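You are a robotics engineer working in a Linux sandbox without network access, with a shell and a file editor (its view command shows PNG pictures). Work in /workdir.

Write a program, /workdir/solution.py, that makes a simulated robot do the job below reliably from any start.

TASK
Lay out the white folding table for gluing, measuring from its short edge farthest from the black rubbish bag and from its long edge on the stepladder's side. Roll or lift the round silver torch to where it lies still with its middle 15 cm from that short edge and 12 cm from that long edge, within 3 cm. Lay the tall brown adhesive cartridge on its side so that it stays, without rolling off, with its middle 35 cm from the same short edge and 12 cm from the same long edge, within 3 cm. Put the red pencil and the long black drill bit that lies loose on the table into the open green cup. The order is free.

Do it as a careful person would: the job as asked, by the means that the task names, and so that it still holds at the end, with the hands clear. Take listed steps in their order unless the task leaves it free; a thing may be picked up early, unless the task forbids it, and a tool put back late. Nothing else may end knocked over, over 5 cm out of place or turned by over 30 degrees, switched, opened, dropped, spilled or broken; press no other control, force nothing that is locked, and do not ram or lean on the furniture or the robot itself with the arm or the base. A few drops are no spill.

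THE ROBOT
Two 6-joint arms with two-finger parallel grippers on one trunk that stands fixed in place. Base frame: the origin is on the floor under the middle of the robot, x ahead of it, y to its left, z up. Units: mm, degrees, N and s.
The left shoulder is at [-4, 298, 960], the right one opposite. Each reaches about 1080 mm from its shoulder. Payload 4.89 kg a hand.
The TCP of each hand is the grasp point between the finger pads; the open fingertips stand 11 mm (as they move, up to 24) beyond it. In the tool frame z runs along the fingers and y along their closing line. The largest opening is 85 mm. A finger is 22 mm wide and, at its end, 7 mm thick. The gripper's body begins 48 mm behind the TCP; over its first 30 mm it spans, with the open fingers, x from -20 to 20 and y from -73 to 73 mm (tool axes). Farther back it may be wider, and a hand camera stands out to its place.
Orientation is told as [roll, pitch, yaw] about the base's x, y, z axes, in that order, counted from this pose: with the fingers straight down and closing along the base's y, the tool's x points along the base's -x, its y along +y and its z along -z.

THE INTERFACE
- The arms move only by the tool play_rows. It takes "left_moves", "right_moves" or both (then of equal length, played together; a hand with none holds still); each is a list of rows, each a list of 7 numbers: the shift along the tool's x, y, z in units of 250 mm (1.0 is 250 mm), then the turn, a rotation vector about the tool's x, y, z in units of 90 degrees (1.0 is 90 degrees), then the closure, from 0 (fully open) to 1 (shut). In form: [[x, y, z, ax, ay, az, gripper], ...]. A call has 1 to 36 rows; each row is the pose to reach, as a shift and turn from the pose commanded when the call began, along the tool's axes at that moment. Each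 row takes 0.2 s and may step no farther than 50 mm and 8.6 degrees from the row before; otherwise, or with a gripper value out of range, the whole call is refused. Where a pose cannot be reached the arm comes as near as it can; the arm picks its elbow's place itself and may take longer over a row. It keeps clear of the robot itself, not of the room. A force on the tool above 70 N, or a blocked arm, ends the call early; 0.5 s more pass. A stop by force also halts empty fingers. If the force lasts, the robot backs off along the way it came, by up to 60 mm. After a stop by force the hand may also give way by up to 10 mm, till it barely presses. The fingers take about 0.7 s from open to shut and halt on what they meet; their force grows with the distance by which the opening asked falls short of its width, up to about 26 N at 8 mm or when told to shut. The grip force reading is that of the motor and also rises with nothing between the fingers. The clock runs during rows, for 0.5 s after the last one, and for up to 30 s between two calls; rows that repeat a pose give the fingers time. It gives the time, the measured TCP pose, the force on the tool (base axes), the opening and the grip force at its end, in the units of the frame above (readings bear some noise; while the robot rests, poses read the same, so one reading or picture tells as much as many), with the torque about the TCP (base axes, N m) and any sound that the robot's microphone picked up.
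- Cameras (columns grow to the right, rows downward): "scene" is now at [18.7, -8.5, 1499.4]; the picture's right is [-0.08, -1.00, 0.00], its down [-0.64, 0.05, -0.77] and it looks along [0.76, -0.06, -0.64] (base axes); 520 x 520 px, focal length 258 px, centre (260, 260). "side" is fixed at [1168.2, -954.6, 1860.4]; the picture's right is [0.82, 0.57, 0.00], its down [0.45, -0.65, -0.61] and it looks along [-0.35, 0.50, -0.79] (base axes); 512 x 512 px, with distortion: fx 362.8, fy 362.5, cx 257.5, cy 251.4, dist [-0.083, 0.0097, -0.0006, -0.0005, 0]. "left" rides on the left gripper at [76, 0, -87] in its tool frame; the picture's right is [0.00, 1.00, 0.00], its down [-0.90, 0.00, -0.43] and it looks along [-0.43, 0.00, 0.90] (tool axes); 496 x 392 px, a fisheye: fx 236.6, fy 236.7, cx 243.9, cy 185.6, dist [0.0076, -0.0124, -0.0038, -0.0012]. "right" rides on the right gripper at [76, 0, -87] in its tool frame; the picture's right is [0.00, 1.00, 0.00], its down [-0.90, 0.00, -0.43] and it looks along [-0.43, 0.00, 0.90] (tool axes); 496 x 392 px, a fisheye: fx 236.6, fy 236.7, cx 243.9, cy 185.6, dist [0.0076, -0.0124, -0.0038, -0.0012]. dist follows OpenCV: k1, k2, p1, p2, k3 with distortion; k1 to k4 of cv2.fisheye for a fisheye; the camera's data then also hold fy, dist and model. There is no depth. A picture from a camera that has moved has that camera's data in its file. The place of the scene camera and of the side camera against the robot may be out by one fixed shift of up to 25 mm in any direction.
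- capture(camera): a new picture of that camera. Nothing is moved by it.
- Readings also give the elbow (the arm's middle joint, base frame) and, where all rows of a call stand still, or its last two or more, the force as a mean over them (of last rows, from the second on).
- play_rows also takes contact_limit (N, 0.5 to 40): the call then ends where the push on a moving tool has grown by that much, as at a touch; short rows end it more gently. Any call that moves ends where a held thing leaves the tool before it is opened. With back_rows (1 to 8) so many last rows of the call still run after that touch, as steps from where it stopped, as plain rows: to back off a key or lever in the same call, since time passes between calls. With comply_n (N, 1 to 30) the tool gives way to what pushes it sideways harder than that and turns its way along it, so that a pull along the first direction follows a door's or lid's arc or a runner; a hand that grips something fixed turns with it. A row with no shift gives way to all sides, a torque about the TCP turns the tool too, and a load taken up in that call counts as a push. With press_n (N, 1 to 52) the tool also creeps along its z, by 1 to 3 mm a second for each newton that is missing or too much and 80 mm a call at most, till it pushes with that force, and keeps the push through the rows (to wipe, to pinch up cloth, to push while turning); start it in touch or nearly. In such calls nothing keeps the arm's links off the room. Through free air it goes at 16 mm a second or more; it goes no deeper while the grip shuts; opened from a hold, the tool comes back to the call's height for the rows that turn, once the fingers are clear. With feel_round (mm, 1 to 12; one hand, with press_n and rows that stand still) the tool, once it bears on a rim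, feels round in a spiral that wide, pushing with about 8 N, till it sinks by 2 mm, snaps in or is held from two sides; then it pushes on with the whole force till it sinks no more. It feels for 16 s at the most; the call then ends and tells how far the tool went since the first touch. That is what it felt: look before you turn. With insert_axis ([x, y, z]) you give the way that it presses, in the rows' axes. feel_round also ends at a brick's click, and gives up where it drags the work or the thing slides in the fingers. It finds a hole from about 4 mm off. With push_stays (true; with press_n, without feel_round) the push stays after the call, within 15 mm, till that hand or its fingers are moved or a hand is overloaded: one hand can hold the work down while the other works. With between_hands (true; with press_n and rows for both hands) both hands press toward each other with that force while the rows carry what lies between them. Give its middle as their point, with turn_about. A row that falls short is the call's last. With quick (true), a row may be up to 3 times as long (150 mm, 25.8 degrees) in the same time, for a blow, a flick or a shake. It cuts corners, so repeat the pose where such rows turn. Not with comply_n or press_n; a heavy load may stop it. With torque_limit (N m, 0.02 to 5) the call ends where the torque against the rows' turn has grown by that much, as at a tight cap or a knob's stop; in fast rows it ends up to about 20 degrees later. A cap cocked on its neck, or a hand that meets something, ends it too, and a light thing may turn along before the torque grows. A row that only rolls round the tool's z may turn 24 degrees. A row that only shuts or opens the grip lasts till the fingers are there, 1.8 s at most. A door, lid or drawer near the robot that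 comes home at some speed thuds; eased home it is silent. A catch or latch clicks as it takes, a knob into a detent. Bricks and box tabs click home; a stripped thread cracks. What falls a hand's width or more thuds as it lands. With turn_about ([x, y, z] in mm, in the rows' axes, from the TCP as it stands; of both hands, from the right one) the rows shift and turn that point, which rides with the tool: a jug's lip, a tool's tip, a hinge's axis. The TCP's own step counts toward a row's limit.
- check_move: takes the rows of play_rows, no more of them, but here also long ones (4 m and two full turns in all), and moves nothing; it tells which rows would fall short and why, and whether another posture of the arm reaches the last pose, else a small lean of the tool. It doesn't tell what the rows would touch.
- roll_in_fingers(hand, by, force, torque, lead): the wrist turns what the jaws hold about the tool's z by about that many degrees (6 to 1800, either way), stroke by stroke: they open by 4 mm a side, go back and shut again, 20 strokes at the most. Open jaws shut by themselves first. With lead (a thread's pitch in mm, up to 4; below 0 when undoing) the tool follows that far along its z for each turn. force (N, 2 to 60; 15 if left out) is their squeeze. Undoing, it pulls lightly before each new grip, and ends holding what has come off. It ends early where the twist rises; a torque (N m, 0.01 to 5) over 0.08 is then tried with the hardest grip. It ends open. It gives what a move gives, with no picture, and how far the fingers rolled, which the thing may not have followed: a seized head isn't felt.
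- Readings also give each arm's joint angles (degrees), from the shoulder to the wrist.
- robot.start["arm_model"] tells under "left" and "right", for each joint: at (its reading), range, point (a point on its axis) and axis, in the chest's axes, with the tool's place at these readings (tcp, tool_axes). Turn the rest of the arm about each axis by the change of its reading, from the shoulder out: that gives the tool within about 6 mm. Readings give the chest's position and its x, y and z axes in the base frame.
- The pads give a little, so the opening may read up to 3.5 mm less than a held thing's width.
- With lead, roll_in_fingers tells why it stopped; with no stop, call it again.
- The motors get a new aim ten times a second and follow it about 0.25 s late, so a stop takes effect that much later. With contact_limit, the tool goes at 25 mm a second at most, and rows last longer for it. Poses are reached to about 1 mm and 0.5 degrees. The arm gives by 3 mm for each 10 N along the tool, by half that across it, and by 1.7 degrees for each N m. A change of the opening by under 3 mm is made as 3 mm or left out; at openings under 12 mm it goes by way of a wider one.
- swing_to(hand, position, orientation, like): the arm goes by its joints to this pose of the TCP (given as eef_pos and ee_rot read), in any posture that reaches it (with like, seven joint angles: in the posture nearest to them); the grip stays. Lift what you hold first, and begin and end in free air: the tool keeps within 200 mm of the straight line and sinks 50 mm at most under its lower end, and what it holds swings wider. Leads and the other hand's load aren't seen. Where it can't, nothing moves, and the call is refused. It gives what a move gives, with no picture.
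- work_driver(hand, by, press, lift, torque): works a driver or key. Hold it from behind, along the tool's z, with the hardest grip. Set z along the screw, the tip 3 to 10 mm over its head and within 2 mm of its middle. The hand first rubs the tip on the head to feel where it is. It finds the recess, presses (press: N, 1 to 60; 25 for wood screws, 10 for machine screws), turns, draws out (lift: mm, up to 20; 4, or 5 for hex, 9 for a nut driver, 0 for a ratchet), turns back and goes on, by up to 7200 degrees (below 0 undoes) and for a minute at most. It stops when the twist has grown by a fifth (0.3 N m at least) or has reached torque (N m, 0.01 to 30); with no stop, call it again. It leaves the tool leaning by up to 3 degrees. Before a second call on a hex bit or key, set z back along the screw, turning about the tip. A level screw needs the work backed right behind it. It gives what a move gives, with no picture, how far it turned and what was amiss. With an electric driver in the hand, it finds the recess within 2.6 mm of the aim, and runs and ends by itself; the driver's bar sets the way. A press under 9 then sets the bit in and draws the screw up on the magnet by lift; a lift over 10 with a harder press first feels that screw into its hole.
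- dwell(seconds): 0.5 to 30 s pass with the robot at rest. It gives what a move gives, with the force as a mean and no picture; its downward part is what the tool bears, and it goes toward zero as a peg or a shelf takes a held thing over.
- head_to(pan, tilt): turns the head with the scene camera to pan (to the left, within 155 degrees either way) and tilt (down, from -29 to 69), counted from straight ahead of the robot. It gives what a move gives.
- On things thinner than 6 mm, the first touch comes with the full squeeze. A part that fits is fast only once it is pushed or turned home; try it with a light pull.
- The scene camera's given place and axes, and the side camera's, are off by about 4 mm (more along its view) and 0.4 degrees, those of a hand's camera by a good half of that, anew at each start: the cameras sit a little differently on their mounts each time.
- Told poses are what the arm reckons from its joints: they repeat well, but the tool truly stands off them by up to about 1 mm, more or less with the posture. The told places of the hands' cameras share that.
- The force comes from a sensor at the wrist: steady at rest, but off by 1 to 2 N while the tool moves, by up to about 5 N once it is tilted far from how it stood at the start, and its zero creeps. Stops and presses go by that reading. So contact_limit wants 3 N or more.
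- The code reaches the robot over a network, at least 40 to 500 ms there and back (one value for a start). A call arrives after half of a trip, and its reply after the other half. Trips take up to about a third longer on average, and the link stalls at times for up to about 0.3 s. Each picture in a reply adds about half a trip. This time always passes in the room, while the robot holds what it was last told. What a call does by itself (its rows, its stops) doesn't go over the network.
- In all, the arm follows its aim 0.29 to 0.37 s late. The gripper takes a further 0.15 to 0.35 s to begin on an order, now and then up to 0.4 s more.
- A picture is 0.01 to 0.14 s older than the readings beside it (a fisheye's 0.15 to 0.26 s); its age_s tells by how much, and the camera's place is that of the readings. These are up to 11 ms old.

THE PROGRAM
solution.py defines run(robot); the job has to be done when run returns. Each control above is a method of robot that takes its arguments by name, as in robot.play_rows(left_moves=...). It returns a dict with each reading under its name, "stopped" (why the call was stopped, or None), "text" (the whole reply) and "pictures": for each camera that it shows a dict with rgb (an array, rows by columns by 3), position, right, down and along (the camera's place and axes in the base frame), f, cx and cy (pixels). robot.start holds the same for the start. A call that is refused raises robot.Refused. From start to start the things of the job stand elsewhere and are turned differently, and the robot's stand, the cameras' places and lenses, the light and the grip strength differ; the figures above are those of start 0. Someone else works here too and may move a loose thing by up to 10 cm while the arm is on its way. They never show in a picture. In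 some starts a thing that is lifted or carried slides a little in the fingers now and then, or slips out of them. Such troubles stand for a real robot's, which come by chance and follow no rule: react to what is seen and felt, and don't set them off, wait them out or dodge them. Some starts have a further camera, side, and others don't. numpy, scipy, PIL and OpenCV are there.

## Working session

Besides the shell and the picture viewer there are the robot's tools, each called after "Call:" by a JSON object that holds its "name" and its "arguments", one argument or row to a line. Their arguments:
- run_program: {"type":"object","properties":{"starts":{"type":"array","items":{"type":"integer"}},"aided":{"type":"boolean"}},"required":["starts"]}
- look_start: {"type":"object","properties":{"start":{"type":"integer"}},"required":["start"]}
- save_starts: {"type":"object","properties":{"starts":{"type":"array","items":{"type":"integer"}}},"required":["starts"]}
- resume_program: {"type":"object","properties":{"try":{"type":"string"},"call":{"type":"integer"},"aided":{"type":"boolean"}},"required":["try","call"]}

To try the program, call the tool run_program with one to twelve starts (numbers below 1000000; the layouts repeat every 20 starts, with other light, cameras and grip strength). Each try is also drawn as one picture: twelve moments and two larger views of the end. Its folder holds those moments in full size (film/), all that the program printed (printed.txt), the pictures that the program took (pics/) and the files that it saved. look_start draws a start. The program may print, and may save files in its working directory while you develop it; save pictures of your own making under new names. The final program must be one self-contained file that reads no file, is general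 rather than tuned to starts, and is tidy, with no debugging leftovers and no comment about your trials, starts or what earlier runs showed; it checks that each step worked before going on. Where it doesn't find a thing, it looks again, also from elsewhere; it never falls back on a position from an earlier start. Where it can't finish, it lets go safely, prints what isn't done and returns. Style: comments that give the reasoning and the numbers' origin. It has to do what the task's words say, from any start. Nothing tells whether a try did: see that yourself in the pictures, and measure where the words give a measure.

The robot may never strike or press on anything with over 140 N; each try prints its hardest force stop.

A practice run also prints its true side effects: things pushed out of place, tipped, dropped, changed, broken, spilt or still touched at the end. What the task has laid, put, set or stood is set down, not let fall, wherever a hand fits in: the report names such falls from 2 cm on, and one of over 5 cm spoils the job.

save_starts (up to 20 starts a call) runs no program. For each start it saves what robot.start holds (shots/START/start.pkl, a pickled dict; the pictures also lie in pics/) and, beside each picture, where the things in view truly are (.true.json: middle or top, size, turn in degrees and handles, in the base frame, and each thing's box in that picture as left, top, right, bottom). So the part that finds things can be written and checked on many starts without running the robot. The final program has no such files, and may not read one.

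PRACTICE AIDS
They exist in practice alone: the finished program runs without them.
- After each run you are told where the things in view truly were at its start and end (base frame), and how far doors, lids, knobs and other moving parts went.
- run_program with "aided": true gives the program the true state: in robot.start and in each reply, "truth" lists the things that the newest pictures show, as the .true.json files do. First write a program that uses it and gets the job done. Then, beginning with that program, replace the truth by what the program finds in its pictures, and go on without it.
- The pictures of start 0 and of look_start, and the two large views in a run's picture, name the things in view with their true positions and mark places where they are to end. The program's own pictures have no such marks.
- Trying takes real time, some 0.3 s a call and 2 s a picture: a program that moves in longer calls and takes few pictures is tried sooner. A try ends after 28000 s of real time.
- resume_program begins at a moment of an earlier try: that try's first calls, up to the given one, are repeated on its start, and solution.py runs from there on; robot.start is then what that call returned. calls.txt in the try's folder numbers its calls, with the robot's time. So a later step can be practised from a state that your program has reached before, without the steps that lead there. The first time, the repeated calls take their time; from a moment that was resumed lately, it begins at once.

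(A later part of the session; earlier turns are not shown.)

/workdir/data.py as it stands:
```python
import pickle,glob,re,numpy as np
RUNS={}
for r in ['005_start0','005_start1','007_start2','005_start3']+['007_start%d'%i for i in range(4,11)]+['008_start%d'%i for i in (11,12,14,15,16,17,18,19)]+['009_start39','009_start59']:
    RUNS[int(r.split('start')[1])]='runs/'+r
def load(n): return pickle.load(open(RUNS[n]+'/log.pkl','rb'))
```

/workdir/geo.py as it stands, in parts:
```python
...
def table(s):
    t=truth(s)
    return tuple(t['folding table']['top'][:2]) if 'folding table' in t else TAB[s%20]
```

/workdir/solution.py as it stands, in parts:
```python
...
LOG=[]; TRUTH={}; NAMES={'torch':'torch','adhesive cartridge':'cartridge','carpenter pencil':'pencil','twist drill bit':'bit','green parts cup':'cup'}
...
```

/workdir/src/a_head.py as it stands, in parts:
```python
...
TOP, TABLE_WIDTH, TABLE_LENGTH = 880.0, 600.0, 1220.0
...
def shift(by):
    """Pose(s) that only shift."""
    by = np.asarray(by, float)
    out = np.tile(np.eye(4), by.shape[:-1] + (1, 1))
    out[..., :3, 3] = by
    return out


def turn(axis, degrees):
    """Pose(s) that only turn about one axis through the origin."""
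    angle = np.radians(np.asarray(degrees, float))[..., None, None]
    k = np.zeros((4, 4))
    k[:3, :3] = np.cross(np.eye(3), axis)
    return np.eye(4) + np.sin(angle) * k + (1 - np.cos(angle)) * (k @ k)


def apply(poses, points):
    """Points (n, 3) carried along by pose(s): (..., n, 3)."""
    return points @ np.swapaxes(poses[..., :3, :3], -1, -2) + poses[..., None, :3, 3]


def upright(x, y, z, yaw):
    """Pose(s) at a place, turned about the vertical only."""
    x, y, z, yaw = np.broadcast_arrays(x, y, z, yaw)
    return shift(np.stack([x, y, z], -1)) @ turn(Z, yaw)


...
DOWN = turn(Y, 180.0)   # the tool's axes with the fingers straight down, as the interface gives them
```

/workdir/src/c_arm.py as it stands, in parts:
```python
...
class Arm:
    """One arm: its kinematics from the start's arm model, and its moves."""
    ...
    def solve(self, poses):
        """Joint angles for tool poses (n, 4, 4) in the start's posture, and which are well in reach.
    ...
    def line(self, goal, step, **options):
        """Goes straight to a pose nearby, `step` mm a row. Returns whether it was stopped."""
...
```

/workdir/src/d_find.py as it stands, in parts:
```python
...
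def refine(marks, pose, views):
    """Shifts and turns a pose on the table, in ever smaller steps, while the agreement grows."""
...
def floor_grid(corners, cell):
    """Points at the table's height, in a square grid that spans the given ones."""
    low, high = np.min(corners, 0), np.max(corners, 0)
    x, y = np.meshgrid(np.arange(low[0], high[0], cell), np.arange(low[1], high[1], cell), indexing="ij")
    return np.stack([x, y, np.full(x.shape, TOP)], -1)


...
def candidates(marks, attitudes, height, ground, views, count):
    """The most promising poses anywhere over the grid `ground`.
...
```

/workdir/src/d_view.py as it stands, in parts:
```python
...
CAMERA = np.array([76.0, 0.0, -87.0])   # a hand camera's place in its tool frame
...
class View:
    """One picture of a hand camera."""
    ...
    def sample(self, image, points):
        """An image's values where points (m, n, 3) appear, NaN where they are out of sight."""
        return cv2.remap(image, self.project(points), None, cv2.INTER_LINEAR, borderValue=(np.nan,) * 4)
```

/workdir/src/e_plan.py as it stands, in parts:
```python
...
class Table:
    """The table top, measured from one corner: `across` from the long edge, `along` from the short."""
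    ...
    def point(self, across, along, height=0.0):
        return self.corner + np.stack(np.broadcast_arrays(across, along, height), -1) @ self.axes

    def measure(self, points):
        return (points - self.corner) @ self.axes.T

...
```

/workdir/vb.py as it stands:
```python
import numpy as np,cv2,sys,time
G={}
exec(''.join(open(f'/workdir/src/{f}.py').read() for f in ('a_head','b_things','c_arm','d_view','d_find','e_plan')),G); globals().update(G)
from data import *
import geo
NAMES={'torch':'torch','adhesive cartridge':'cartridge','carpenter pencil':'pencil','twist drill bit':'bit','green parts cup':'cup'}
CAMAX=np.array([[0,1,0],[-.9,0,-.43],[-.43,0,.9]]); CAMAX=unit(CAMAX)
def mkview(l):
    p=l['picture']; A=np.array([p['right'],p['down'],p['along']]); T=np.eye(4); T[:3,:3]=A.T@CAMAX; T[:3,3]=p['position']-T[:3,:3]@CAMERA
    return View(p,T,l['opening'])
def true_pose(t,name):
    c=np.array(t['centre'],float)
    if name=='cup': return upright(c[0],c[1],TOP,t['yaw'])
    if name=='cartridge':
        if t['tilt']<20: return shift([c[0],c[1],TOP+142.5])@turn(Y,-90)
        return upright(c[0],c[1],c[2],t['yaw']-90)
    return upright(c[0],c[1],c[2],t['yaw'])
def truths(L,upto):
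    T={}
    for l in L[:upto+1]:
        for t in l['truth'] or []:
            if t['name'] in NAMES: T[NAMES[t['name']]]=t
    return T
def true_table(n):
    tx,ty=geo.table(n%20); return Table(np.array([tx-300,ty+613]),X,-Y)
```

View /workdir/v/a.png

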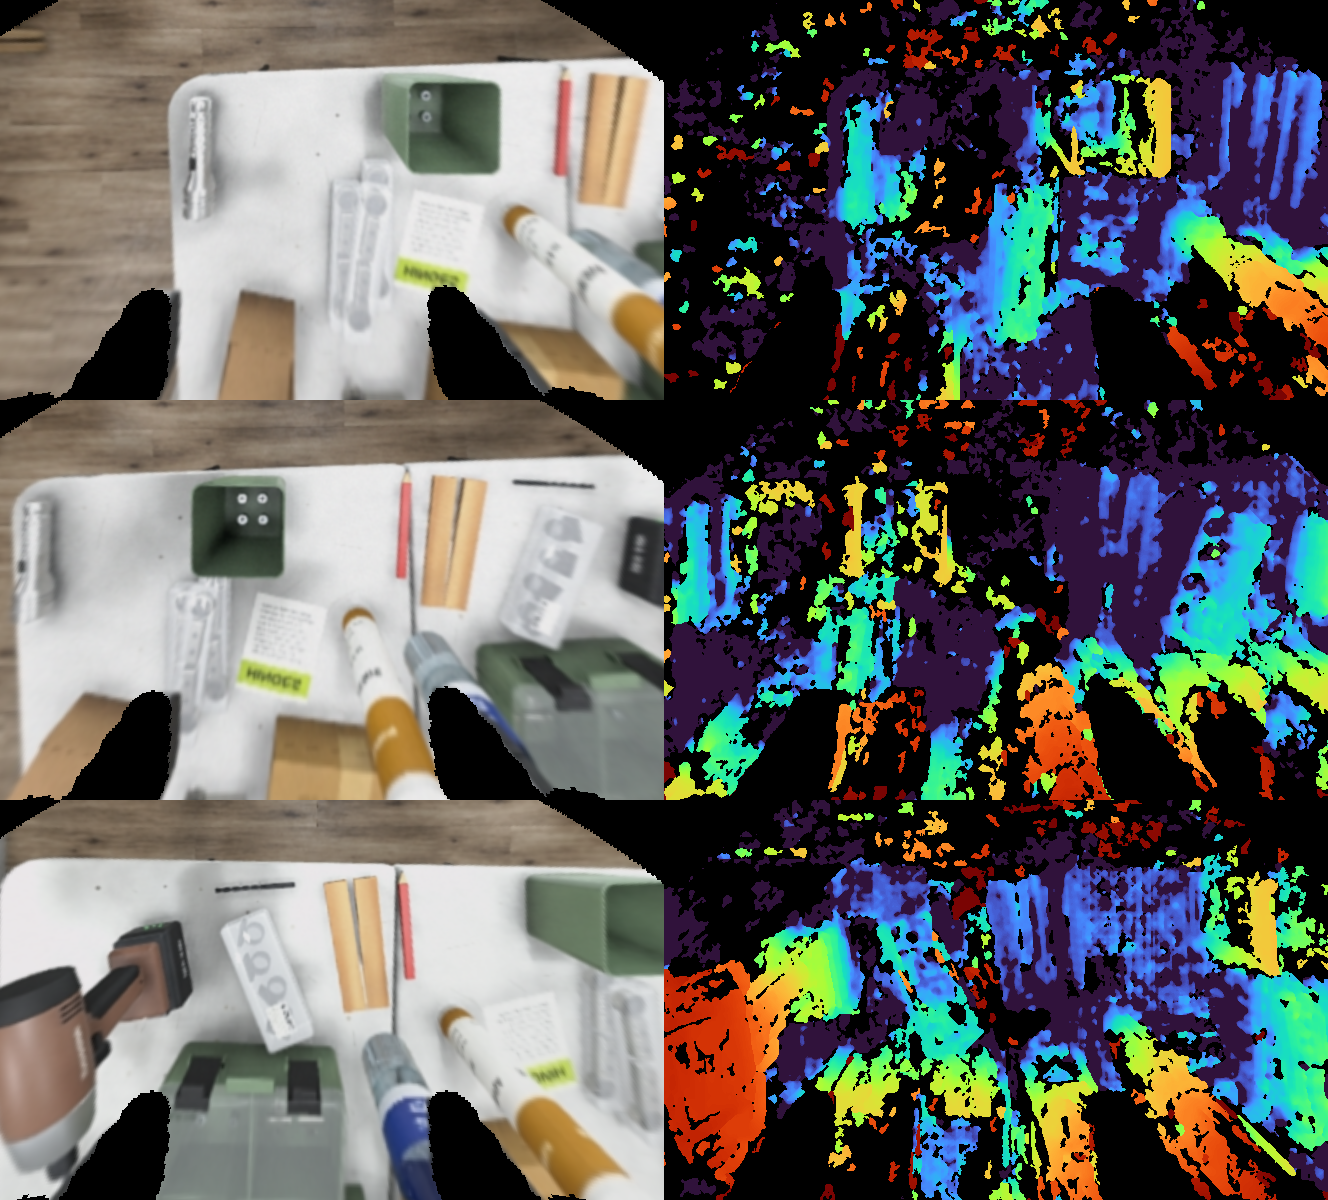

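```bash
cd /workdir; cat src/a_head.py src/b_things.py src/c_arm.py src/d_view.py src/d_find.py src/e_plan.py > solution.py; cat >> solution.py <<'E'

import pickle
def view_pose(eye, pitch):
    attitude = turn(Y, -pitch) @ DOWN
    return shift(eye - attitude[:3, :3] @ CAMERA) @ attitude
def run(robot):
    arms=[Arm(robot,'left'),Arm(robot,'right')]; LOG=[]
    def snap(a,tag):
        r=robot.capture(camera=a.side); LOG.append(dict(camera=a.side,picture=r['pictures'][a.side],truth=r.get('truth'),opening=a.opening,tag=tag)); return View(r['pictures'][a.side],a.pose,a.opening)
    rest=lambda a: view_pose(np.array([360,a.points[0,1]*1.2,TOP+420]),15)
    for a in arms: a.line(rest(a),35)
    R=[snap(a,'ready') for a in arms]
    c=candidates(table_marks,upright(0,0,TOP,np.arange(-20,21,2)),0,floor_grid([(300,-1200),(1500,1200)],8),R,1)[0]
    p=refine(table_marks,c,R)
    T=Table(apply(p,np.array([[-300+15,610,0.]]))[0],p[:3,0],-p[:3,1])
    miss=[]
    for a,vs in zip(arms,(np.arange(20,681,60),np.arange(1200,539,-60))):
        for row,(u,h,pitch) in enumerate(((-40,400,10),(90,400,15),(230,450,12))):
            for v in (vs if row%2==0 else vs[::-1]):
                g=view_pose(T.point(u,v,h),pitch); ang,ok=a.solve(g[None])
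                if ok[0]: a.line(g,35); snap(a,f'row{row}')
                else: miss.append((a.side[0],row,int(v),ang[0].round().tolist()))
        a.line(rest(a),35)
    print(len(LOG),miss[:3],len(miss))
    pickle.dump(LOG,open('log.pkl','wb'))
E
```

```text
(no output)
```

Call:
{"name": "run_program", "arguments": {
  "starts": [20,24,29,33,34,39],
  "aided": true
}}

```text
start 20: the program ran to its end; ended at 101 s after 86 calls; force stops 0; side effects: none; picture: runs/012_start20/film.png
truly, at the start (base frame, mm): torch middle [766.0, 287.0, 902.0], turned 0.0 degrees; folding table top [894.0, -200.0, 880.0], turned -90.0 degrees; adhesive cartridge middle [895.0, -105.0, 1022.0], turned -74.0 degrees; carpenter pencil middle [654.0, -168.0, 883.0], turned 4.0 degrees; green parts cup middle [742.0, -33.0, 935.0], turned -156.0 degrees; twist drill bit middle [625.0, -410.0, 884.0], turned -86.0 degrees
truly, at the end (base frame, mm): torch middle [766.0, 287.0, 902.0], turned 0.0 degrees; folding table top [894.0, -200.0, 880.0], turned -90.0 degrees; adhesive cartridge middle [895.0, -105.0, 1022.0], turned -74.0 degrees; carpenter pencil middle [654.0, -168.0, 883.0], turned 4.0 degrees; green parts cup middle [742.0, -33.0, 935.0], turned -156.0 degrees; twist drill bit middle [625.0, -410.0, 884.0], turned -86.0 degrees; impact driver middle [730.0, -550.0, 1018.0], turned 10.0 degrees; impact driver chuck middle [809.0, -536.0, 1071.0], turned to 0.0 degrees (shut 0.0, open 360.0); impact driver battery middle [735.0, -549.0, 908.0], turned 10.0 degrees
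truly, parts that move: impact driver direction switch slides from 0 (shut) to 7 (open) mm: 0 at the start, 0 to 0 on the way, 0 at the end; impact driver trigger slides from 0 (shut) to 8 (open) mm: -0 at the start, -0 to -0 on the way, -0 at the end; impact driver chuck turns from 0 (shut) to 360 (open) degrees: 0 at the start, 0 to 0 on the way, 0 at the end; open hinge carton front flap turns from 0 (shut) to 120 (open) degrees: 62 at the start, 62 to 62 on the way, 62 at the end; open hinge carton right flap turns from 0 (shut) to 120 (open) degrees: 92 at the start, 92 to 92 on the way, 92 at the end; impact driver battery release catch turns from 0 (shut) to 14 (open) degrees: -0 at the start, -0 to -0 on the way, -0 at the end; organizer right latch turns from 0 (shut) to 60 (open) degrees: 0 at the start, 0 to 0 on the way, 0 at the end; organizer left latch turns from 0 (shut) to 60 (open) degrees: 0 at the start, 0 to 0 on the way, 0 at the end
42 [('l', 0, 560, [37.0, 55.0, -0.0, 63.0, 96.0, 36.0]), ('l', 0, 620, [40.0, 56.0, -0.0, 64.0, 96.0, 40.0]), ('l', 0, 680, [43.0, 58.0, -0.0, 65.0, 97.0, 43.0])] 32

start 24: the program ran to its end; ended at 114 s after 90 calls; force stops 0; side effects: none; picture: runs/012_start24/film.png
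truly, at the start (base frame, mm): torch middle [668.0, 360.0, 902.0], turned 0.0 degrees; folding table top [844.0, -200.0, 880.0], turned -90.0 degrees; adhesive cartridge middle [778.0, -111.0, 1022.0], turned 115.0 degrees; carpenter pencil middle [641.0, -183.0, 883.0], turned -176.0 degrees; green parts cup middle [603.0, 43.0, 935.0], turned -89.0 degrees; twist drill bit middle [575.0, -410.0, 884.0], turned -86.0 degrees; lid middle [830.0, -215.0, 1120.0], turned -115.0 degrees; cedar shim middle [660.0, -235.0, 884.0], turned 6.0 degrees; cedar shim middle [665.0, -275.0, 884.0], turned 9.0 degrees; water bottle middle [830.0, -215.0, 1001.0], turned -115.0 degrees; plinth clip pack middle [705.0, -390.0, 896.0], turned 22.0 degrees; impact driver middle [680.0, -550.0, 1018.0], turned 10.0 degrees; impact driver direction switch middle [691.0, -552.0, 1039.0], slid to 0.0 (shut 0.0, open 7.0); organizer left latch middle [807.0, -340.0, 957.0], turned to 0.0 degrees (shut 0.0, open 60.0); impact driver trigger middle [713.0, -544.0, 1025.0], slid to -0.0 (shut 0.0, open 8.0); impact driver chuck middle [759.0, -536.0, 1071.0], turned to 0.0 degrees (shut 0.0, open 360.0)
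truly, at the end (base frame, mm): torch middle [668.0, 360.0, 902.0], turned 0.0 degrees; folding table top [844.0, -200.0, 880.0], turned -90.0 degrees; adhesive cartridge middle [778.0, -111.0, 1022.0], turned 115.0 degrees; carpenter pencil middle [641.0, -183.0, 883.0], turned -176.0 degrees; green parts cup middle [603.0, 43.0, 935.0], turned -89.0 degrees; twist drill bit middle [575.0, -410.0, 884.0], turned -86.0 degrees; impact driver middle [680.0, -550.0, 1018.0], turned 10.0 degrees; impact driver trigger middle [713.0, -544.0, 1025.0], slid to -0.0 (shut 0.0, open 8.0); impact driver chuck middle [759.0, -536.0, 1071.0], turned to 0.0 degrees (shut 0.0, open 360.0); impact driver battery middle [685.0, -549.0, 908.0], turned 10.0 degrees; plinth clip pack middle [705.0, -390.0, 896.0], turned 22.0 degrees; impact driver battery release catch middle [744.0, -539.0, 908.0], turned to -0.0 degrees (shut 0.0, open 14.0); organizer right latch middle [802.0, -470.0, 957.0], turned to 0.0 degrees (shut 0.0, open 60.0)
truly, parts that move: impact driver direction switch slides from 0 (shut) to 7 (open) mm: 0 at the start, 0 to 0 on the way, 0 at the end; organizer left latch turns from 0 (shut) to 60 (open) degrees: 0 at the start, 0 to 0 on the way, 0 at the end; impact driver trigger slides from 0 (shut) to 8 (open) mm: -0 at the start, -0 to -0 on the way, -0 at the end; impact driver chuck turns from 0 (shut) to 360 (open) degrees: 0 at the start, 0 to 0 on the way, 0 at the end; impact driver battery release catch turns from 0 (shut) to 14 (open) degrees: -0 at the start, -0 to -0 on the way, -0 at the end; organizer right latch turns from 0 (shut) to 60 (open) degrees: 0 at the start, 0 to 0 on the way, 0 at the end; open hinge carton front flap turns from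 0 (shut) to 120 (open) degrees: 62 at the start, 62 to 62 on the way, 62 at the end; open hinge carton right flap turns from 0 (shut) to 120 (open) degrees: 92 at the start, 92 to 92 on the way, 92 at the end
44 [('l', 0, 620, [42.0, 55.0, -0.0, 63.0, 97.0, 42.0]), ('l', 0, 680, [45.0, 57.0, -0.0, 64.0, 97.0, 45.0]), ('l', 1, 680, [40.0, 60.0, -0.0, 71.0, 100.0, 39.0])] 30

start 29: the program ran to its end; ended at 99 s after 94 calls; force stops 0; side effects: none; picture: runs/012_start29/film.png
truly, at the start (base frame, mm): torch middle [776.0, 374.0, 902.0], turned 0.0 degrees; folding table top [894.0, -100.0, 880.0], turned -90.0 degrees; adhesive cartridge middle [860.0, -14.0, 1022.0], turned 121.0 degrees; carpenter pencil middle [738.0, -64.0, 883.0], turned -20.0 degrees; green parts cup middle [732.0, 73.0, 935.0], turned -141.0 degrees; twist drill bit middle [625.0, -310.0, 884.0], turned -86.0 degrees
truly, at the end (base frame, mm): torch middle [776.0, 374.0, 902.0], turned 0.0 degrees; folding table top [894.0, -100.0, 880.0], turned -90.0 degrees; adhesive cartridge middle [860.0, -14.0, 1022.0], turned 121.0 degrees; carpenter pencil middle [738.0, -64.0, 883.0], turned -20.0 degrees; green parts cup middle [732.0, 73.0, 935.0], turned -141.0 degrees; twist drill bit middle [625.0, -310.0, 884.0], turned -86.0 degrees; impact driver middle [730.0, -450.0, 1018.0], turned 10.0 degrees; impact driver trigger middle [763.0, -444.0, 1025.0], slid to -0.0 (shut 0.0, open 8.0); impact driver chuck middle [809.0, -436.0, 1071.0], turned to 0.0 degrees (shut 0.0, open 360.0); impact driver battery middle [735.0, -449.0, 908.0], turned 10.0 degrees
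truly, parts that move: impact driver direction switch slides from 0 (shut) to 7 (open) mm: 0 at the start, 0 to 0 on the way, 0 at the end; impact driver trigger slides from 0 (shut) to 8 (open) mm: -0 at the start, -0 to -0 on the way, -0 at the end; impact driver chuck turns from 0 (shut) to 360 (open) degrees: 0 at the start, 0 to 0 on the way, 0 at the end; open hinge carton front flap turns from 0 (shut) to 120 (open) degrees: 62 at the start, 62 to 62 on the way, 62 at the end; organizer left latch turns from 0 (shut) to 60 (open) degrees: 0 at the start, 0 to 0 on the way, 0 at the end; open hinge carton right flap turns from 0 (shut) to 120 (open) degrees: 92 at the start, 92 to 92 on the way, 92 at the end; organizer right latch turns from 0 (shut) to 60 (open) degrees: 0 at the start, 0 to 0 on the way, 0 at the end; organizer lid turns from 0 (shut) to 105 (open) degrees: -0 at the start, -0 to -0 on the way, -0 at the end
46 [('l', 0, 680, [38.0, 55.0, -0.0, 63.0, 96.0, 37.0]), ('l', 1, 680, [33.0, 59.0, -0.0, 71.0, 98.0, 32.0]), ('l', 1, 620, [30.0, 57.0, -0.0, 70.0, 97.0, 29.0])] 28

start 33: the program ran to its end; ended at 97 s after 90 calls; force stops 0; side effects: none; picture: runs/012_start33/film.png
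truly, at the start (base frame, mm): torch middle [777.0, 277.0, 902.0], turned 0.0 degrees; adhesive cartridge middle [919.0, -55.0, 1022.0], turned 180.0 degrees; carpenter pencil middle [655.0, -66.0, 883.0], turned 2.0 degrees; green parts cup middle [727.0, 23.0, 935.0], turned 172.0 degrees; twist drill bit middle [620.0, -396.0, 884.0], turned -85.0 degrees; impact driver middle [730.0, -500.0, 1018.0], turned 10.0 degrees; cedar shim middle [715.0, -225.0, 884.0], turned 9.0 degrees; impact driver direction switch middle [741.0, -502.0, 1039.0], slid to 0.0 (shut 0.0, open 7.0); cedar shim middle [710.0, -185.0, 884.0], turned 6.0 degrees; lid middle [880.0, -165.0, 1120.0], turned -115.0 degrees; impact driver trigger middle [763.0, -494.0, 1025.0], slid to -0.0 (shut 0.0, open 8.0); impact driver chuck middle [809.0, -486.0, 1071.0], turned to 0.0 degrees (shut 0.0, open 360.0); plinth clip pack middle [755.0, -340.0, 896.0], turned 22.0 degrees
truly, at the end (base frame, mm): torch middle [777.0, 277.0, 902.0], turned 0.0 degrees; folding table top [894.0, -150.0, 880.0], turned -90.0 degrees; adhesive cartridge middle [919.0, -55.0, 1022.0], turned 180.0 degrees; carpenter pencil middle [655.0, -66.0, 883.0], turned 2.0 degrees; green parts cup middle [727.0, 23.0, 935.0], turned 172.0 degrees; twist drill bit middle [620.0, -396.0, 884.0], turned -85.0 degrees; impact driver middle [730.0, -500.0, 1018.0], turned 10.0 degrees; impact driver chuck middle [809.0, -486.0, 1071.0], turned to 0.0 degrees (shut 0.0, open 360.0); impact driver battery middle [735.0, -499.0, 908.0], turned 10.0 degrees
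truly, parts that move: impact driver direction switch slides from 0 (shut) to 7 (open) mm: 0 at the start, 0 to 0 on the way, 0 at the end; impact driver trigger slides from 0 (shut) to 8 (open) mm: -0 at the start, -0 to -0 on the way, -0 at the end; impact driver chuck turns from 0 (shut) to 360 (open) degrees: 0 at the start, 0 to 0 on the way, 0 at the end; open hinge carton front flap turns from 0 (shut) to 120 (open) degrees: 62 at the start, 62 to 62 on the way, 62 at the end; open hinge carton right flap turns from 0 (shut) to 120 (open) degrees: 92 at the start, 92 to 92 on the way, 92 at the end; organizer left latch turns from 0 (shut) to 60 (open) degrees: 0 at the start, 0 to 0 on the way, 0 at the end; impact driver battery release catch turns from 0 (shut) to 14 (open) degrees: -0 at the start, -0 to -0 on the way, -0 at the end; organizer right latch turns from 0 (shut) to 60 (open) degrees: 0 at the start, 0 to 0 on the way, 0 at the end
44 [('l', 0, 620, [37.0, 55.0, 0.0, 63.0, 96.0, 36.0]), ('l', 0, 680, [40.0, 57.0, 0.0, 64.0, 96.0, 40.0]), ('l', 1, 680, [36.0, 60.0, 0.0, 72.0, 99.0, 35.0])] 30

start 34: the program ran to its end; ended at 83 s after 94 calls; force stops 0; side effects: none; picture: runs/012_start34/film.png
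truly, at the start (base frame, mm): torch middle [759.0, 332.0, 902.0], turned 0.0 degrees; adhesive cartridge middle [875.0, -57.0, 1022.0], turned 33.0 degrees; carpenter pencil middle [603.0, -75.0, 883.0], turned 5.0 degrees; green parts cup middle [669.0, 22.0, 935.0], turned -176.0 degrees; twist drill bit middle [645.0, -573.0, 884.0], turned -4.0 degrees
truly, at the end (base frame, mm): torch middle [759.0, 332.0, 902.0], turned 0.0 degrees; folding table top [844.0, -150.0, 880.0], turned -90.0 degrees; adhesive cartridge middle [875.0, -57.0, 1022.0], turned 33.0 degrees; carpenter pencil middle [603.0, -75.0, 883.0], turned 5.0 degrees; green parts cup middle [669.0, 22.0, 935.0], turned -176.0 degrees; twist drill bit middle [645.0, -573.0, 884.0], turned -4.0 degrees; impact driver middle [680.0, -500.0, 1018.0], turned 10.0 degrees; impact driver direction switch middle [691.0, -502.0, 1039.0], slid to 0.0 (shut 0.0, open 7.0); impact driver trigger middle [713.0, -494.0, 1025.0], slid to -0.0 (shut 0.0, open 8.0); impact driver chuck middle [759.0, -486.0, 1071.0], turned to 0.0 degrees (shut 0.0, open 360.0); impact driver battery middle [685.0, -499.0, 908.0], turned 10.0 degrees; impact driver battery release catch middle [744.0, -489.0, 908.0], turned to -0.0 degrees (shut 0.0, open 14.0)
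truly, parts that move: impact driver direction switch slides from 0 (shut) to 7 (open) mm: 0 at the start, 0 to 0 on the way, 0 at the end; impact driver trigger slides from 0 (shut) to 8 (open) mm: -0 at the start, -0 to -0 on the way, -0 at the end; impact driver chuck turns from 0 (shut) to 360 (open) degrees: 0 at the start, 0 to 0 on the way, 0 at the end; impact driver battery release catch turns from 0 (shut) to 14 (open) degrees: -0 at the start, -0 to -0 on the way, -0 at the end; open hinge carton front flap turns from 0 (shut) to 120 (open) degrees: 62 at the start, 62 to 62 on the way, 62 at the end; organizer left latch turns from 0 (shut) to 60 (open) degrees: 0 at the start, 0 to 0 on the way, 0 at the end; open hinge carton right flap turns from 0 (shut) to 120 (open) degrees: 92 at the start, 92 to 92 on the way, 92 at the end; organizer right latch turns from 0 (shut) to 60 (open) degrees: 0 at the start, 0 to 0 on the way, 0 at the end
46 [('l', 0, 680, [42.0, 55.0, 0.0, 63.0, 97.0, 42.0]), ('l', 1, 680, [37.0, 58.0, 0.0, 70.0, 99.0, 36.0]), ('l', 1, 620, [34.0, 57.0, 0.0, 70.0, 98.0, 33.0])] 28

start 39: the program ran to its end; ended at 89 s after 94 calls; force stops 0; side effects: none; picture: runs/012_start39/film.png
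truly, at the start (base frame, mm): torch middle [762.0, 333.0, 902.0], turned 0.0 degrees; adhesive cartridge middle [813.0, -71.0, 1022.0], turned 13.0 degrees; carpenter pencil middle [634.0, -111.0, 883.0], turned -13.0 degrees; green parts cup middle [646.0, -10.0, 935.0], turned -100.0 degrees; twist drill bit middle [582.0, -480.0, 884.0], turned 76.0 degrees; lid middle [830.0, -165.0, 1120.0], turned -115.0 degrees; cedar shim middle [665.0, -225.0, 884.0], turned 9.0 degrees; cedar shim middle [660.0, -185.0, 884.0], turned 6.0 degrees; impact driver middle [680.0, -500.0, 1018.0], turned 10.0 degrees; impact driver direction switch middle [691.0, -502.0, 1039.0], slid to 0.0 (shut 0.0, open 7.0); impact driver trigger middle [713.0, -494.0, 1025.0], slid to -0.0 (shut 0.0, open 8.0); impact driver chuck middle [759.0, -486.0, 1071.0], turned to 0.0 degrees (shut 0.0, open 360.0); plinth clip pack middle [705.0, -340.0, 896.0], turned 22.0 degrees; organizer left latch middle [807.0, -290.0, 957.0], turned to 0.0 degrees (shut 0.0, open 60.0); water bottle middle [830.0, -165.0, 1001.0], turned -115.0 degrees; organizer right latch middle [802.0, -420.0, 957.0], turned to 0.0 degrees (shut 0.0, open 60.0)
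truly, at the end (base frame, mm): torch middle [762.0, 333.0, 902.0], turned 0.0 degrees; adhesive cartridge middle [813.0, -71.0, 1022.0], turned 13.0 degrees; carpenter pencil middle [634.0, -111.0, 883.0], turned -13.0 degrees; green parts cup middle [646.0, -10.0, 935.0], turned -100.0 degrees; twist drill bit middle [582.0, -480.0, 884.0], turned 76.0 degrees; impact driver middle [680.0, -500.0, 1018.0], turned 10.0 degrees; impact driver direction switch middle [691.0, -502.0, 1039.0], slid to 0.0 (shut 0.0, open 7.0); impact driver trigger middle [713.0, -494.0, 1025.0], slid to -0.0 (shut 0.0, open 8.0); impact driver chuck middle [759.0, -486.0, 1071.0], turned to 0.0 degrees (shut 0.0, open 360.0); impact driver battery middle [685.0, -499.0, 908.0], turned 10.0 degrees; impact driver battery release catch middle [744.0, -489.0, 908.0], turned to -0.0 degrees (shut 0.0, open 14.0)
truly, parts that move: impact driver direction switch slides from 0 (shut) to 7 (open) mm: 0 at the start, 0 to 0 on the way, 0 at the end; impact driver trigger slides from 0 (shut) to 8 (open) mm: -0 at the start, -0 to -0 on the way, -0 at the end; impact driver chuck turns from 0 (shut) to 360 (open) degrees: 0 at the start, 0 to 0 on the way, 0 at the end; organizer left latch turns from 0 (shut) to 60 (open) degrees: 0 at the start, 0 to 0 on the way, 0 at the end; organizer right latch turns from 0 (shut) to 60 (open) degrees: 0 at the start, 0 to 0 on the way, 0 at the end; impact driver battery release catch turns from 0 (shut) to 14 (open) degrees: -0 at the start, -0 to -0 on the way, -0 at the end; open hinge carton front flap turns from 0 (shut) to 120 (open) degrees: 62 at the start, 62 to 62 on the way, 62 at the end; open hinge carton right flap turns from 0 (shut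) to 120 (open) degrees: 92 at the start, 92 to 92 on the way, 92 at the end
46 [('l', 0, 680, [43.0, 56.0, -0.0, 63.0, 97.0, 42.0]), ('l', 1, 680, [38.0, 59.0, -0.0, 71.0, 99.0, 37.0]), ('l', 1, 620, [34.0, 57.0, -0.0, 70.0, 98.0, 33.0])] 28
```

```bash
cd /workdir; cat >> data.py <<'E'
for r in glob.glob('runs/012_start*'): RUNS[int(r.split('start')[1])+(100 if r.endswith('39') else 0)]=r
E
python - <<'E'
from vb import *
import pickle
class R: start=pickle.load(open('shots/0/start.pkl','rb'))
arms=[Arm(R,'left'),Arm(R,'right')]; print(arms[0].limits.tolist())
def vp(eye,pitch,flip,az=0):
    att=turn(Z,az)@turn(Y,-pitch)@turn(Z,flip)@DOWN; return shift(eye-att[:3,:3]@CAMERA)@att
ys=np.arange(500,-821,-60)
for flip,pitch,h in ((0,10,400),(0,18,400),(180,20,430),(180,30,430)):
    print('flip',flip,'pitch',pitch,'h',h,'tcp height',round(vp(np.array([0,0,h]),pitch,flip)[2,3]))
    for x in (500,560,630,700,770,840,900):
        ok=[a.solve(np.array([vp(np.array([x,y,TOP+h]),pitch,flip) for y in ys]))[1] for a in arms]
        print(x,''.join('.LRB'[l+2*r] for l,r in zip(*ok)))
print(arms[0].solve(vp(np.array([700,300,1300]),25,180)[None]),arms[1].solve(vp(np.array([700,-300,1300]),25,180)[None]))
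E
```

```text
[[-170.0, 170.0], [-95.0, 112.0], [2.0, 164.0], [-66.0, 273.0], [-170.0, 170.0], [-175.0, 175.0]]
flip 0 pitch 10 h 400 tcp height 328
500 LLLLLLBBBBBBRRRRRRRRRRR
560 LLLLLLLBBBBRRRRRRRRRRRR
630 LLLLLLLLBBRRRRRRRRRRRRR
700 LLLLLLLL..RRRRRRRRRRRR.
770 LLLL.........RRRRR.....
840 .......................
900 .......................
flip 0 pitch 18 h 400 tcp height 341
500 LLLLLLBBBBBBRRRRRRRRRRR
560 LLLLLLBBBBBRRRRRRRRRRRR
630 LLLLLLLLBBRRRRRRRRRRRRR
700 LLLLLLLL.RRRRRRRRRRRRR.
770 LLLLLL......RRRRRRRR...
840 .......................
900 .......................
flip 180 pitch 20 h 430 tcp height 322
500 LLL.RBBBBBBBBLRRRRRRRRR
560 LLL.RBBBBBBBB..RRRRRRRR
630 LLL..BBBBBBBL..RRRRRRRR
700 LLL...BBBBBB...RRRRRRRR
770 LL....LBBBBR...RRRRRRRR
840 LL....LLLRRR...RRRRRRRR
900 LL....L...RR....RRRRR..
flip 180 pitch 30 h 430 tcp height 317
500 LLLRRBBBBBBBBLRRRRRRRRR
560 LLL.RBBBBBBBLL.RRRRRRRR
630 LLL.RBBBBBBBL..RRRRRRRR
700 LLL..RBBBBBB...RRRRRRRR
770 LL....BBBBBR...RRRRRRRR
840 LL....LLBBRR....RRRRRRR
900 LL....LLLRR.....RRRRRRR
(array([[ -1.64038435,   2.62531491,  90.086251  , 117.70543323,
         89.3096244 , 178.52478029]]), array([False])) (array([[ -1.54260562,   2.6749712 ,  90.03089621, 117.70213861,
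         89.33956875, 178.5875749 ]]), array([False]))
```

```bash
cd /workdir; cat > st2.py <<'E'
from vb import *
import os,pickle
def fit_table(L):
    R=[mkview(L[i]) for i in (0,1)]; V0=[mkview(l) for l in L if l['tag']=='row0']
    c=candidates(table_marks,upright(0,0,TOP,np.arange(-20,21,2)),0,floor_grid([(300,-1200),(1500,1200)],8),R,1)[0]
    p=refine(table_marks,refine(table_marks,c,R),V0); p=refine(partial(table_marks,ends=(1,)),p,V0)
    return Table(apply(p,np.array([[-300,610,0.]]))[0],p[:3,0],-p[:3,1])
CELL=1.5
def pair(tb,a,b):
    ea,eb=tb.measure(a.eye),tb.measure(b.eye); sg_=np.sign(eb[1]-ea[1]); B=abs(eb[1]-ea[1]); H=ea[2]
    u,v=np.meshgrid(np.arange(-60,900,CELL),ea[1]+sg_*np.arange(-640,500,CELL),indexing='ij'); P=tb.point(u,v)
    A,Bm=[w.sample(w.rgb,P) for w in (a,b)]
    q=lambda im:np.clip(np.nan_to_num(im)*230,0,255).astype(np.uint8)
    nd=96; bs=5
    sg=cv2.StereoSGBM_create(-8,nd,bs,P1=300,P2=2400,uniquenessRatio=8,disp12MaxDiff=1,speckleWindowSize=40,speckleRange=2,preFilterCap=31,mode=cv2.STEREO_SGBM_MODE_SGBM_3WAY)
    d=sg.compute(q(A),q(Bm)).astype(np.float32)/16; ok=(d>-8)&np.isfinite(A[...,0]); d*=CELL
    h=np.where(ok,H*d/(B+d),np.nan)
    return dict(A=A.astype(np.float16),h=h.astype(np.float16),eye=ea,sign=sg_)
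def col(h):
    c=cv2.applyColorMap((np.sqrt(np.clip(np.nan_to_num(h),0,260)/260)*255).astype(np.uint8),cv2.COLORMAP_TURBO); c[np.isnan(h)]=0; return c
def pairs(n):
    L=load(n); tb=fit_table(L); V=[(l,mkview(l)) for l in L if l['tag'].startswith('row')]; out=[]
    for (l1,a),(l2,b) in zip(V,V[1:]):
        if (l1['tag'],l1['camera'])==(l2['tag'],l2['camera']) and np.linalg.norm(a.eye-b.eye)<70: out.append(pair(tb,a,b))
    return tb,out
if __name__=='__main__':
    n=int(sys.argv[1]); t=time.time(); tb,out=pairs(n); print(time.time()-t,len(out),[tuple(o['eye'][:2].round()) for o in out][::4])
    rows=[np.hstack([np.clip(np.nan_to_num(o['A'][:380,100:,::-1].astype(np.float32))*230,0,255).astype(np.uint8),col(o['h'][:380,100:].astype(np.float32))]) for o in (out[4],out[11],out[-14])]
    cv2.imwrite('v/a.png',np.vstack(rows))
E
python st2.py 24
```

```text
7.3098602294921875 38 [(np.float64(-38.0), np.float64(25.0)), (np.float64(-37.0), np.float64(265.0)), (np.float64(-37.0), np.float64(505.0)), (np.float64(93.0), np.float64(265.0)), (np.float64(-34.0), np.float64(1205.0)), (np.float64(-35.0), np.float64(966.0)), (np.float64(-35.0), np.float64(726.0)), (np.float64(93.0), np.float64(606.0)), (np.float64(95.0), np.float64(845.0)), (np.float64(95.0), np.float64(1084.0))]
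```

View /workdir/v/a.png

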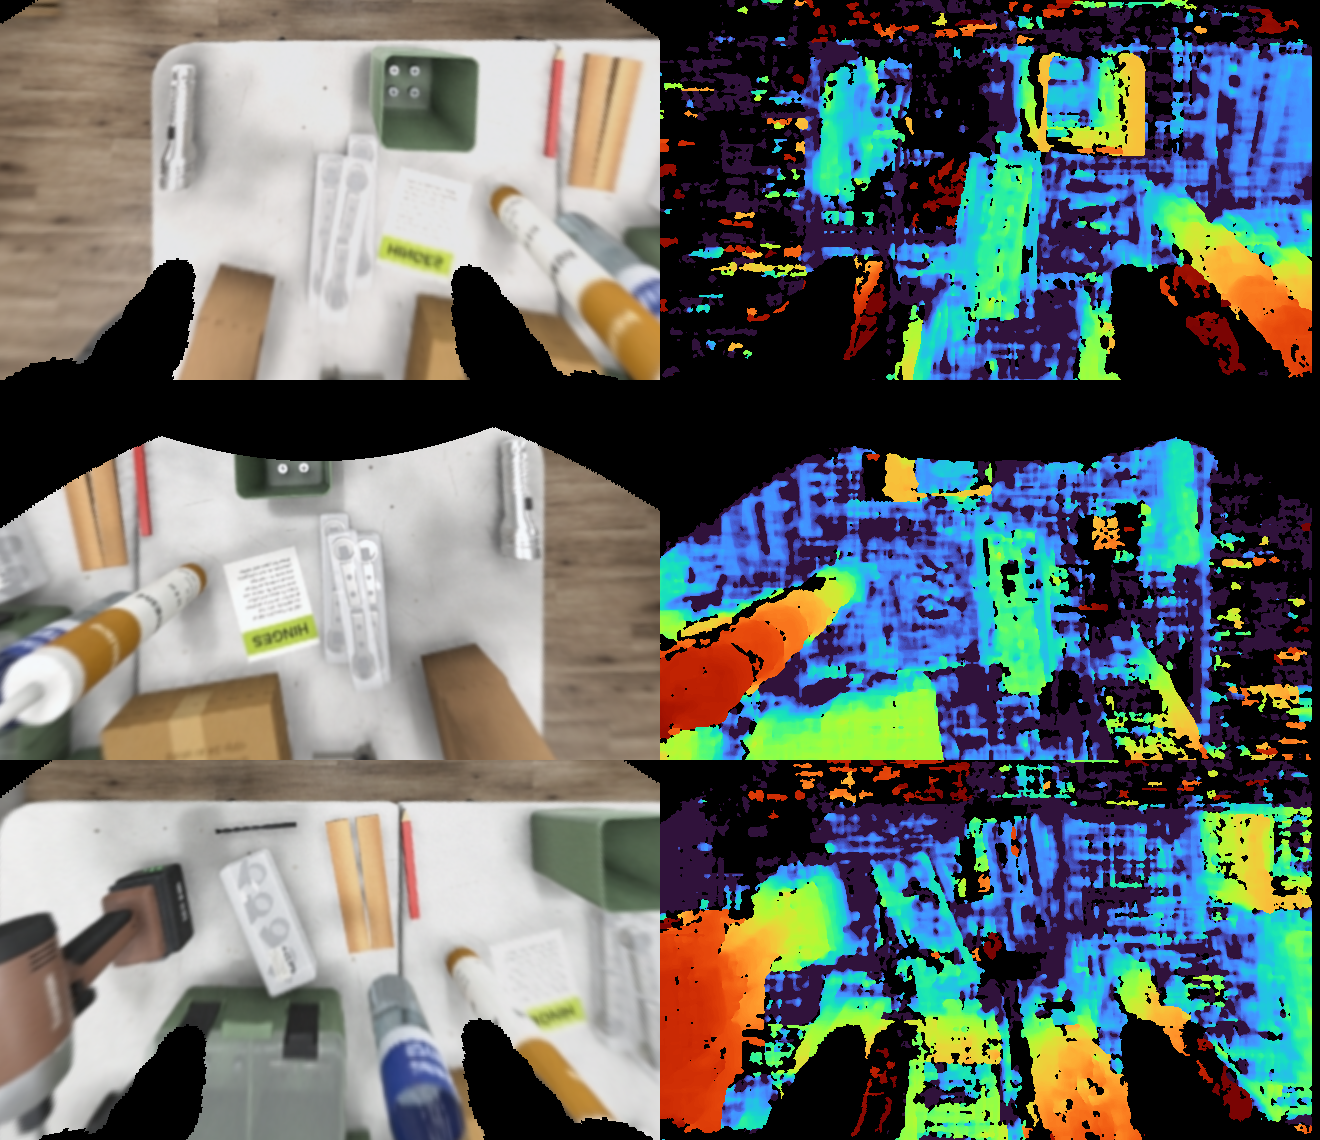

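```bash
cd /workdir; cat > st3.py <<'E'
from vb import *
from st2 import fit_table,col
import os,pickle
CELL=1.5
def pair(tb,a,b,hmax):
    ea,eb=tb.measure(a.eye),tb.measure(b.eye); sg_=np.sign(eb[1]-ea[1]); B=abs(eb[1]-ea[1]); H=ea[2]
    nd=int(B*hmax/(H-hmax)/CELL/16+1.5)*16
    v0=-500-nd*CELL
    u,v=np.meshgrid(np.arange(-60,900,CELL),ea[1]+sg_*np.arange(v0,560,CELL),indexing='ij'); P=tb.point(u,v)
    A,Bm=[w.sample(w.rgb,P) for w in (a,b)]
    q=lambda im:np.clip(np.nan_to_num(im)*230,0,255).astype(np.uint8)
    sg=cv2.StereoSGBM_create(-8,nd,5,P1=300,P2=2400,uniquenessRatio=8,disp12MaxDiff=1,speckleWindowSize=40,speckleRange=2,preFilterCap=31,mode=cv2.STEREO_SGBM_MODE_SGBM_3WAY)
    d=sg.compute(q(A),q(Bm)).astype(np.float32)/16; ok=(d>-8)&np.isfinite(A[...,0]); d*=CELL
    h=np.where(ok,H*d/(B+d),np.nan)
    return dict(A=A.astype(np.float16),h=h.astype(np.float16),eye=ea,sign=sg_,v0=v0,B=B)
def pairs(n,k,hmax):
    f=f'/tmp/p{n}_{k}_{hmax}.pkl'
    L=load(n); tb=fit_table(L)
    if os.path.exists(f): return tb,pickle.load(open(f,'rb'))
    V=[(l,mkview(l)) for l in L if l['tag'].startswith('row')]; out=[]
    for i,((l1,a),(l2,b)) in enumerate(zip(V,V[k:])):
        if (l1['tag'],l1['camera'])==(l2['tag'],l2['camera']) and np.linalg.norm(a.eye-b.eye)<60*k+10: out.append(pair(tb,*((a,b) if i%2 else (b,a)),hmax))
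    pickle.dump(out,open(f,'wb')); return tb,out
U,Vv=np.meshgrid(np.arange(-60,661,3.,dtype=np.float32),np.arange(-60,1281,3.,dtype=np.float32),indexing='ij')
def lookup(o,img,h):
    e=o['eye']; s=e[2]/(e[2]-h)
    return cv2.remap(img,(((Vv-e[1])*s*o['sign']-o['v0'])/CELL).astype(np.float32),(((U-e[0])*s+e[0]+60)/CELL).astype(np.float32),cv2.INTER_NEAREST,borderValue=np.nan)
def smooth_white(A,thr):
    g=A.min(-1); b=cv2.GaussianBlur(np.nan_to_num(g),None,1.2); lap=np.abs(b-cv2.GaussianBlur(b,None,3)); t=cv2.dilate(lap,np.ones((3,3)))
    return (t<thr)&(g>.62)&(A.max(-1)-g<.08)
def truth_lines(im,tb,n):
    tx,ty=geo.table(n%20)
    for c,sz,yaw,h in [((-54,302),(210,42),1,26),((-24,350),(210,42),3,26),((-34,325),(210,42),9,52),((-184,-35),(200,34),6,9),((-179,-75),(200,34),9,9),((-139,-190),(190,70),22,32),((-164,-350),(112,76),10,70),((-14,-15),(72,72),0,246)]:
        p=apply(upright(tx+c[0],ty+c[1],TOP,yaw),np.array([[a*sz[0]/2,b*sz[1]/2,0] for a,b in((1,1),(1,-1),(-1,-1),(-1,1))])); m=(tb.measure(p)[:,1::-1]+60)
        cv2.polylines(im,[m.round().astype(np.int32)],True,(255,255,255),1)
    return im
if __name__=='__main__':
    n=int(sys.argv[1]); ims=[]
    for k,hmax in ((1,270),(2,270),(3,70)):
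        tb,out=pairs(n,k,hmax); levels=np.r_[np.arange(4,60,4),np.arange(60,hmax,8)]; F=np.zeros((len(levels),)+U.shape); S=F.copy()
        for o in out:
            m=np.where(smooth_white(o['A'].astype(np.float32),.008),0,o['h']).astype(np.float32)
            for i,h in enumerate(levels):
                x=lookup(o,m,h); tol=3+.05*h; F[i]+=x<h-tol; S[i]+=np.abs(x-h)<=tol
        occ=(S>=2)&(S>.5*F); H=(occ*levels[:,None,None]).max(0)
        ims.append(truth_lines(cv2.resize(col(H.astype(np.float32)),None,fx=3,fy=3,interpolation=cv2.INTER_NEAREST),tb,n)[:560 if k<3 else 420])
    cv2.imwrite('v/a.png',np.vstack(ims))
E
time python st3.py 24
```

```text
real	0m31.706s
user	0m36.739s
sys	0m2.092s
```

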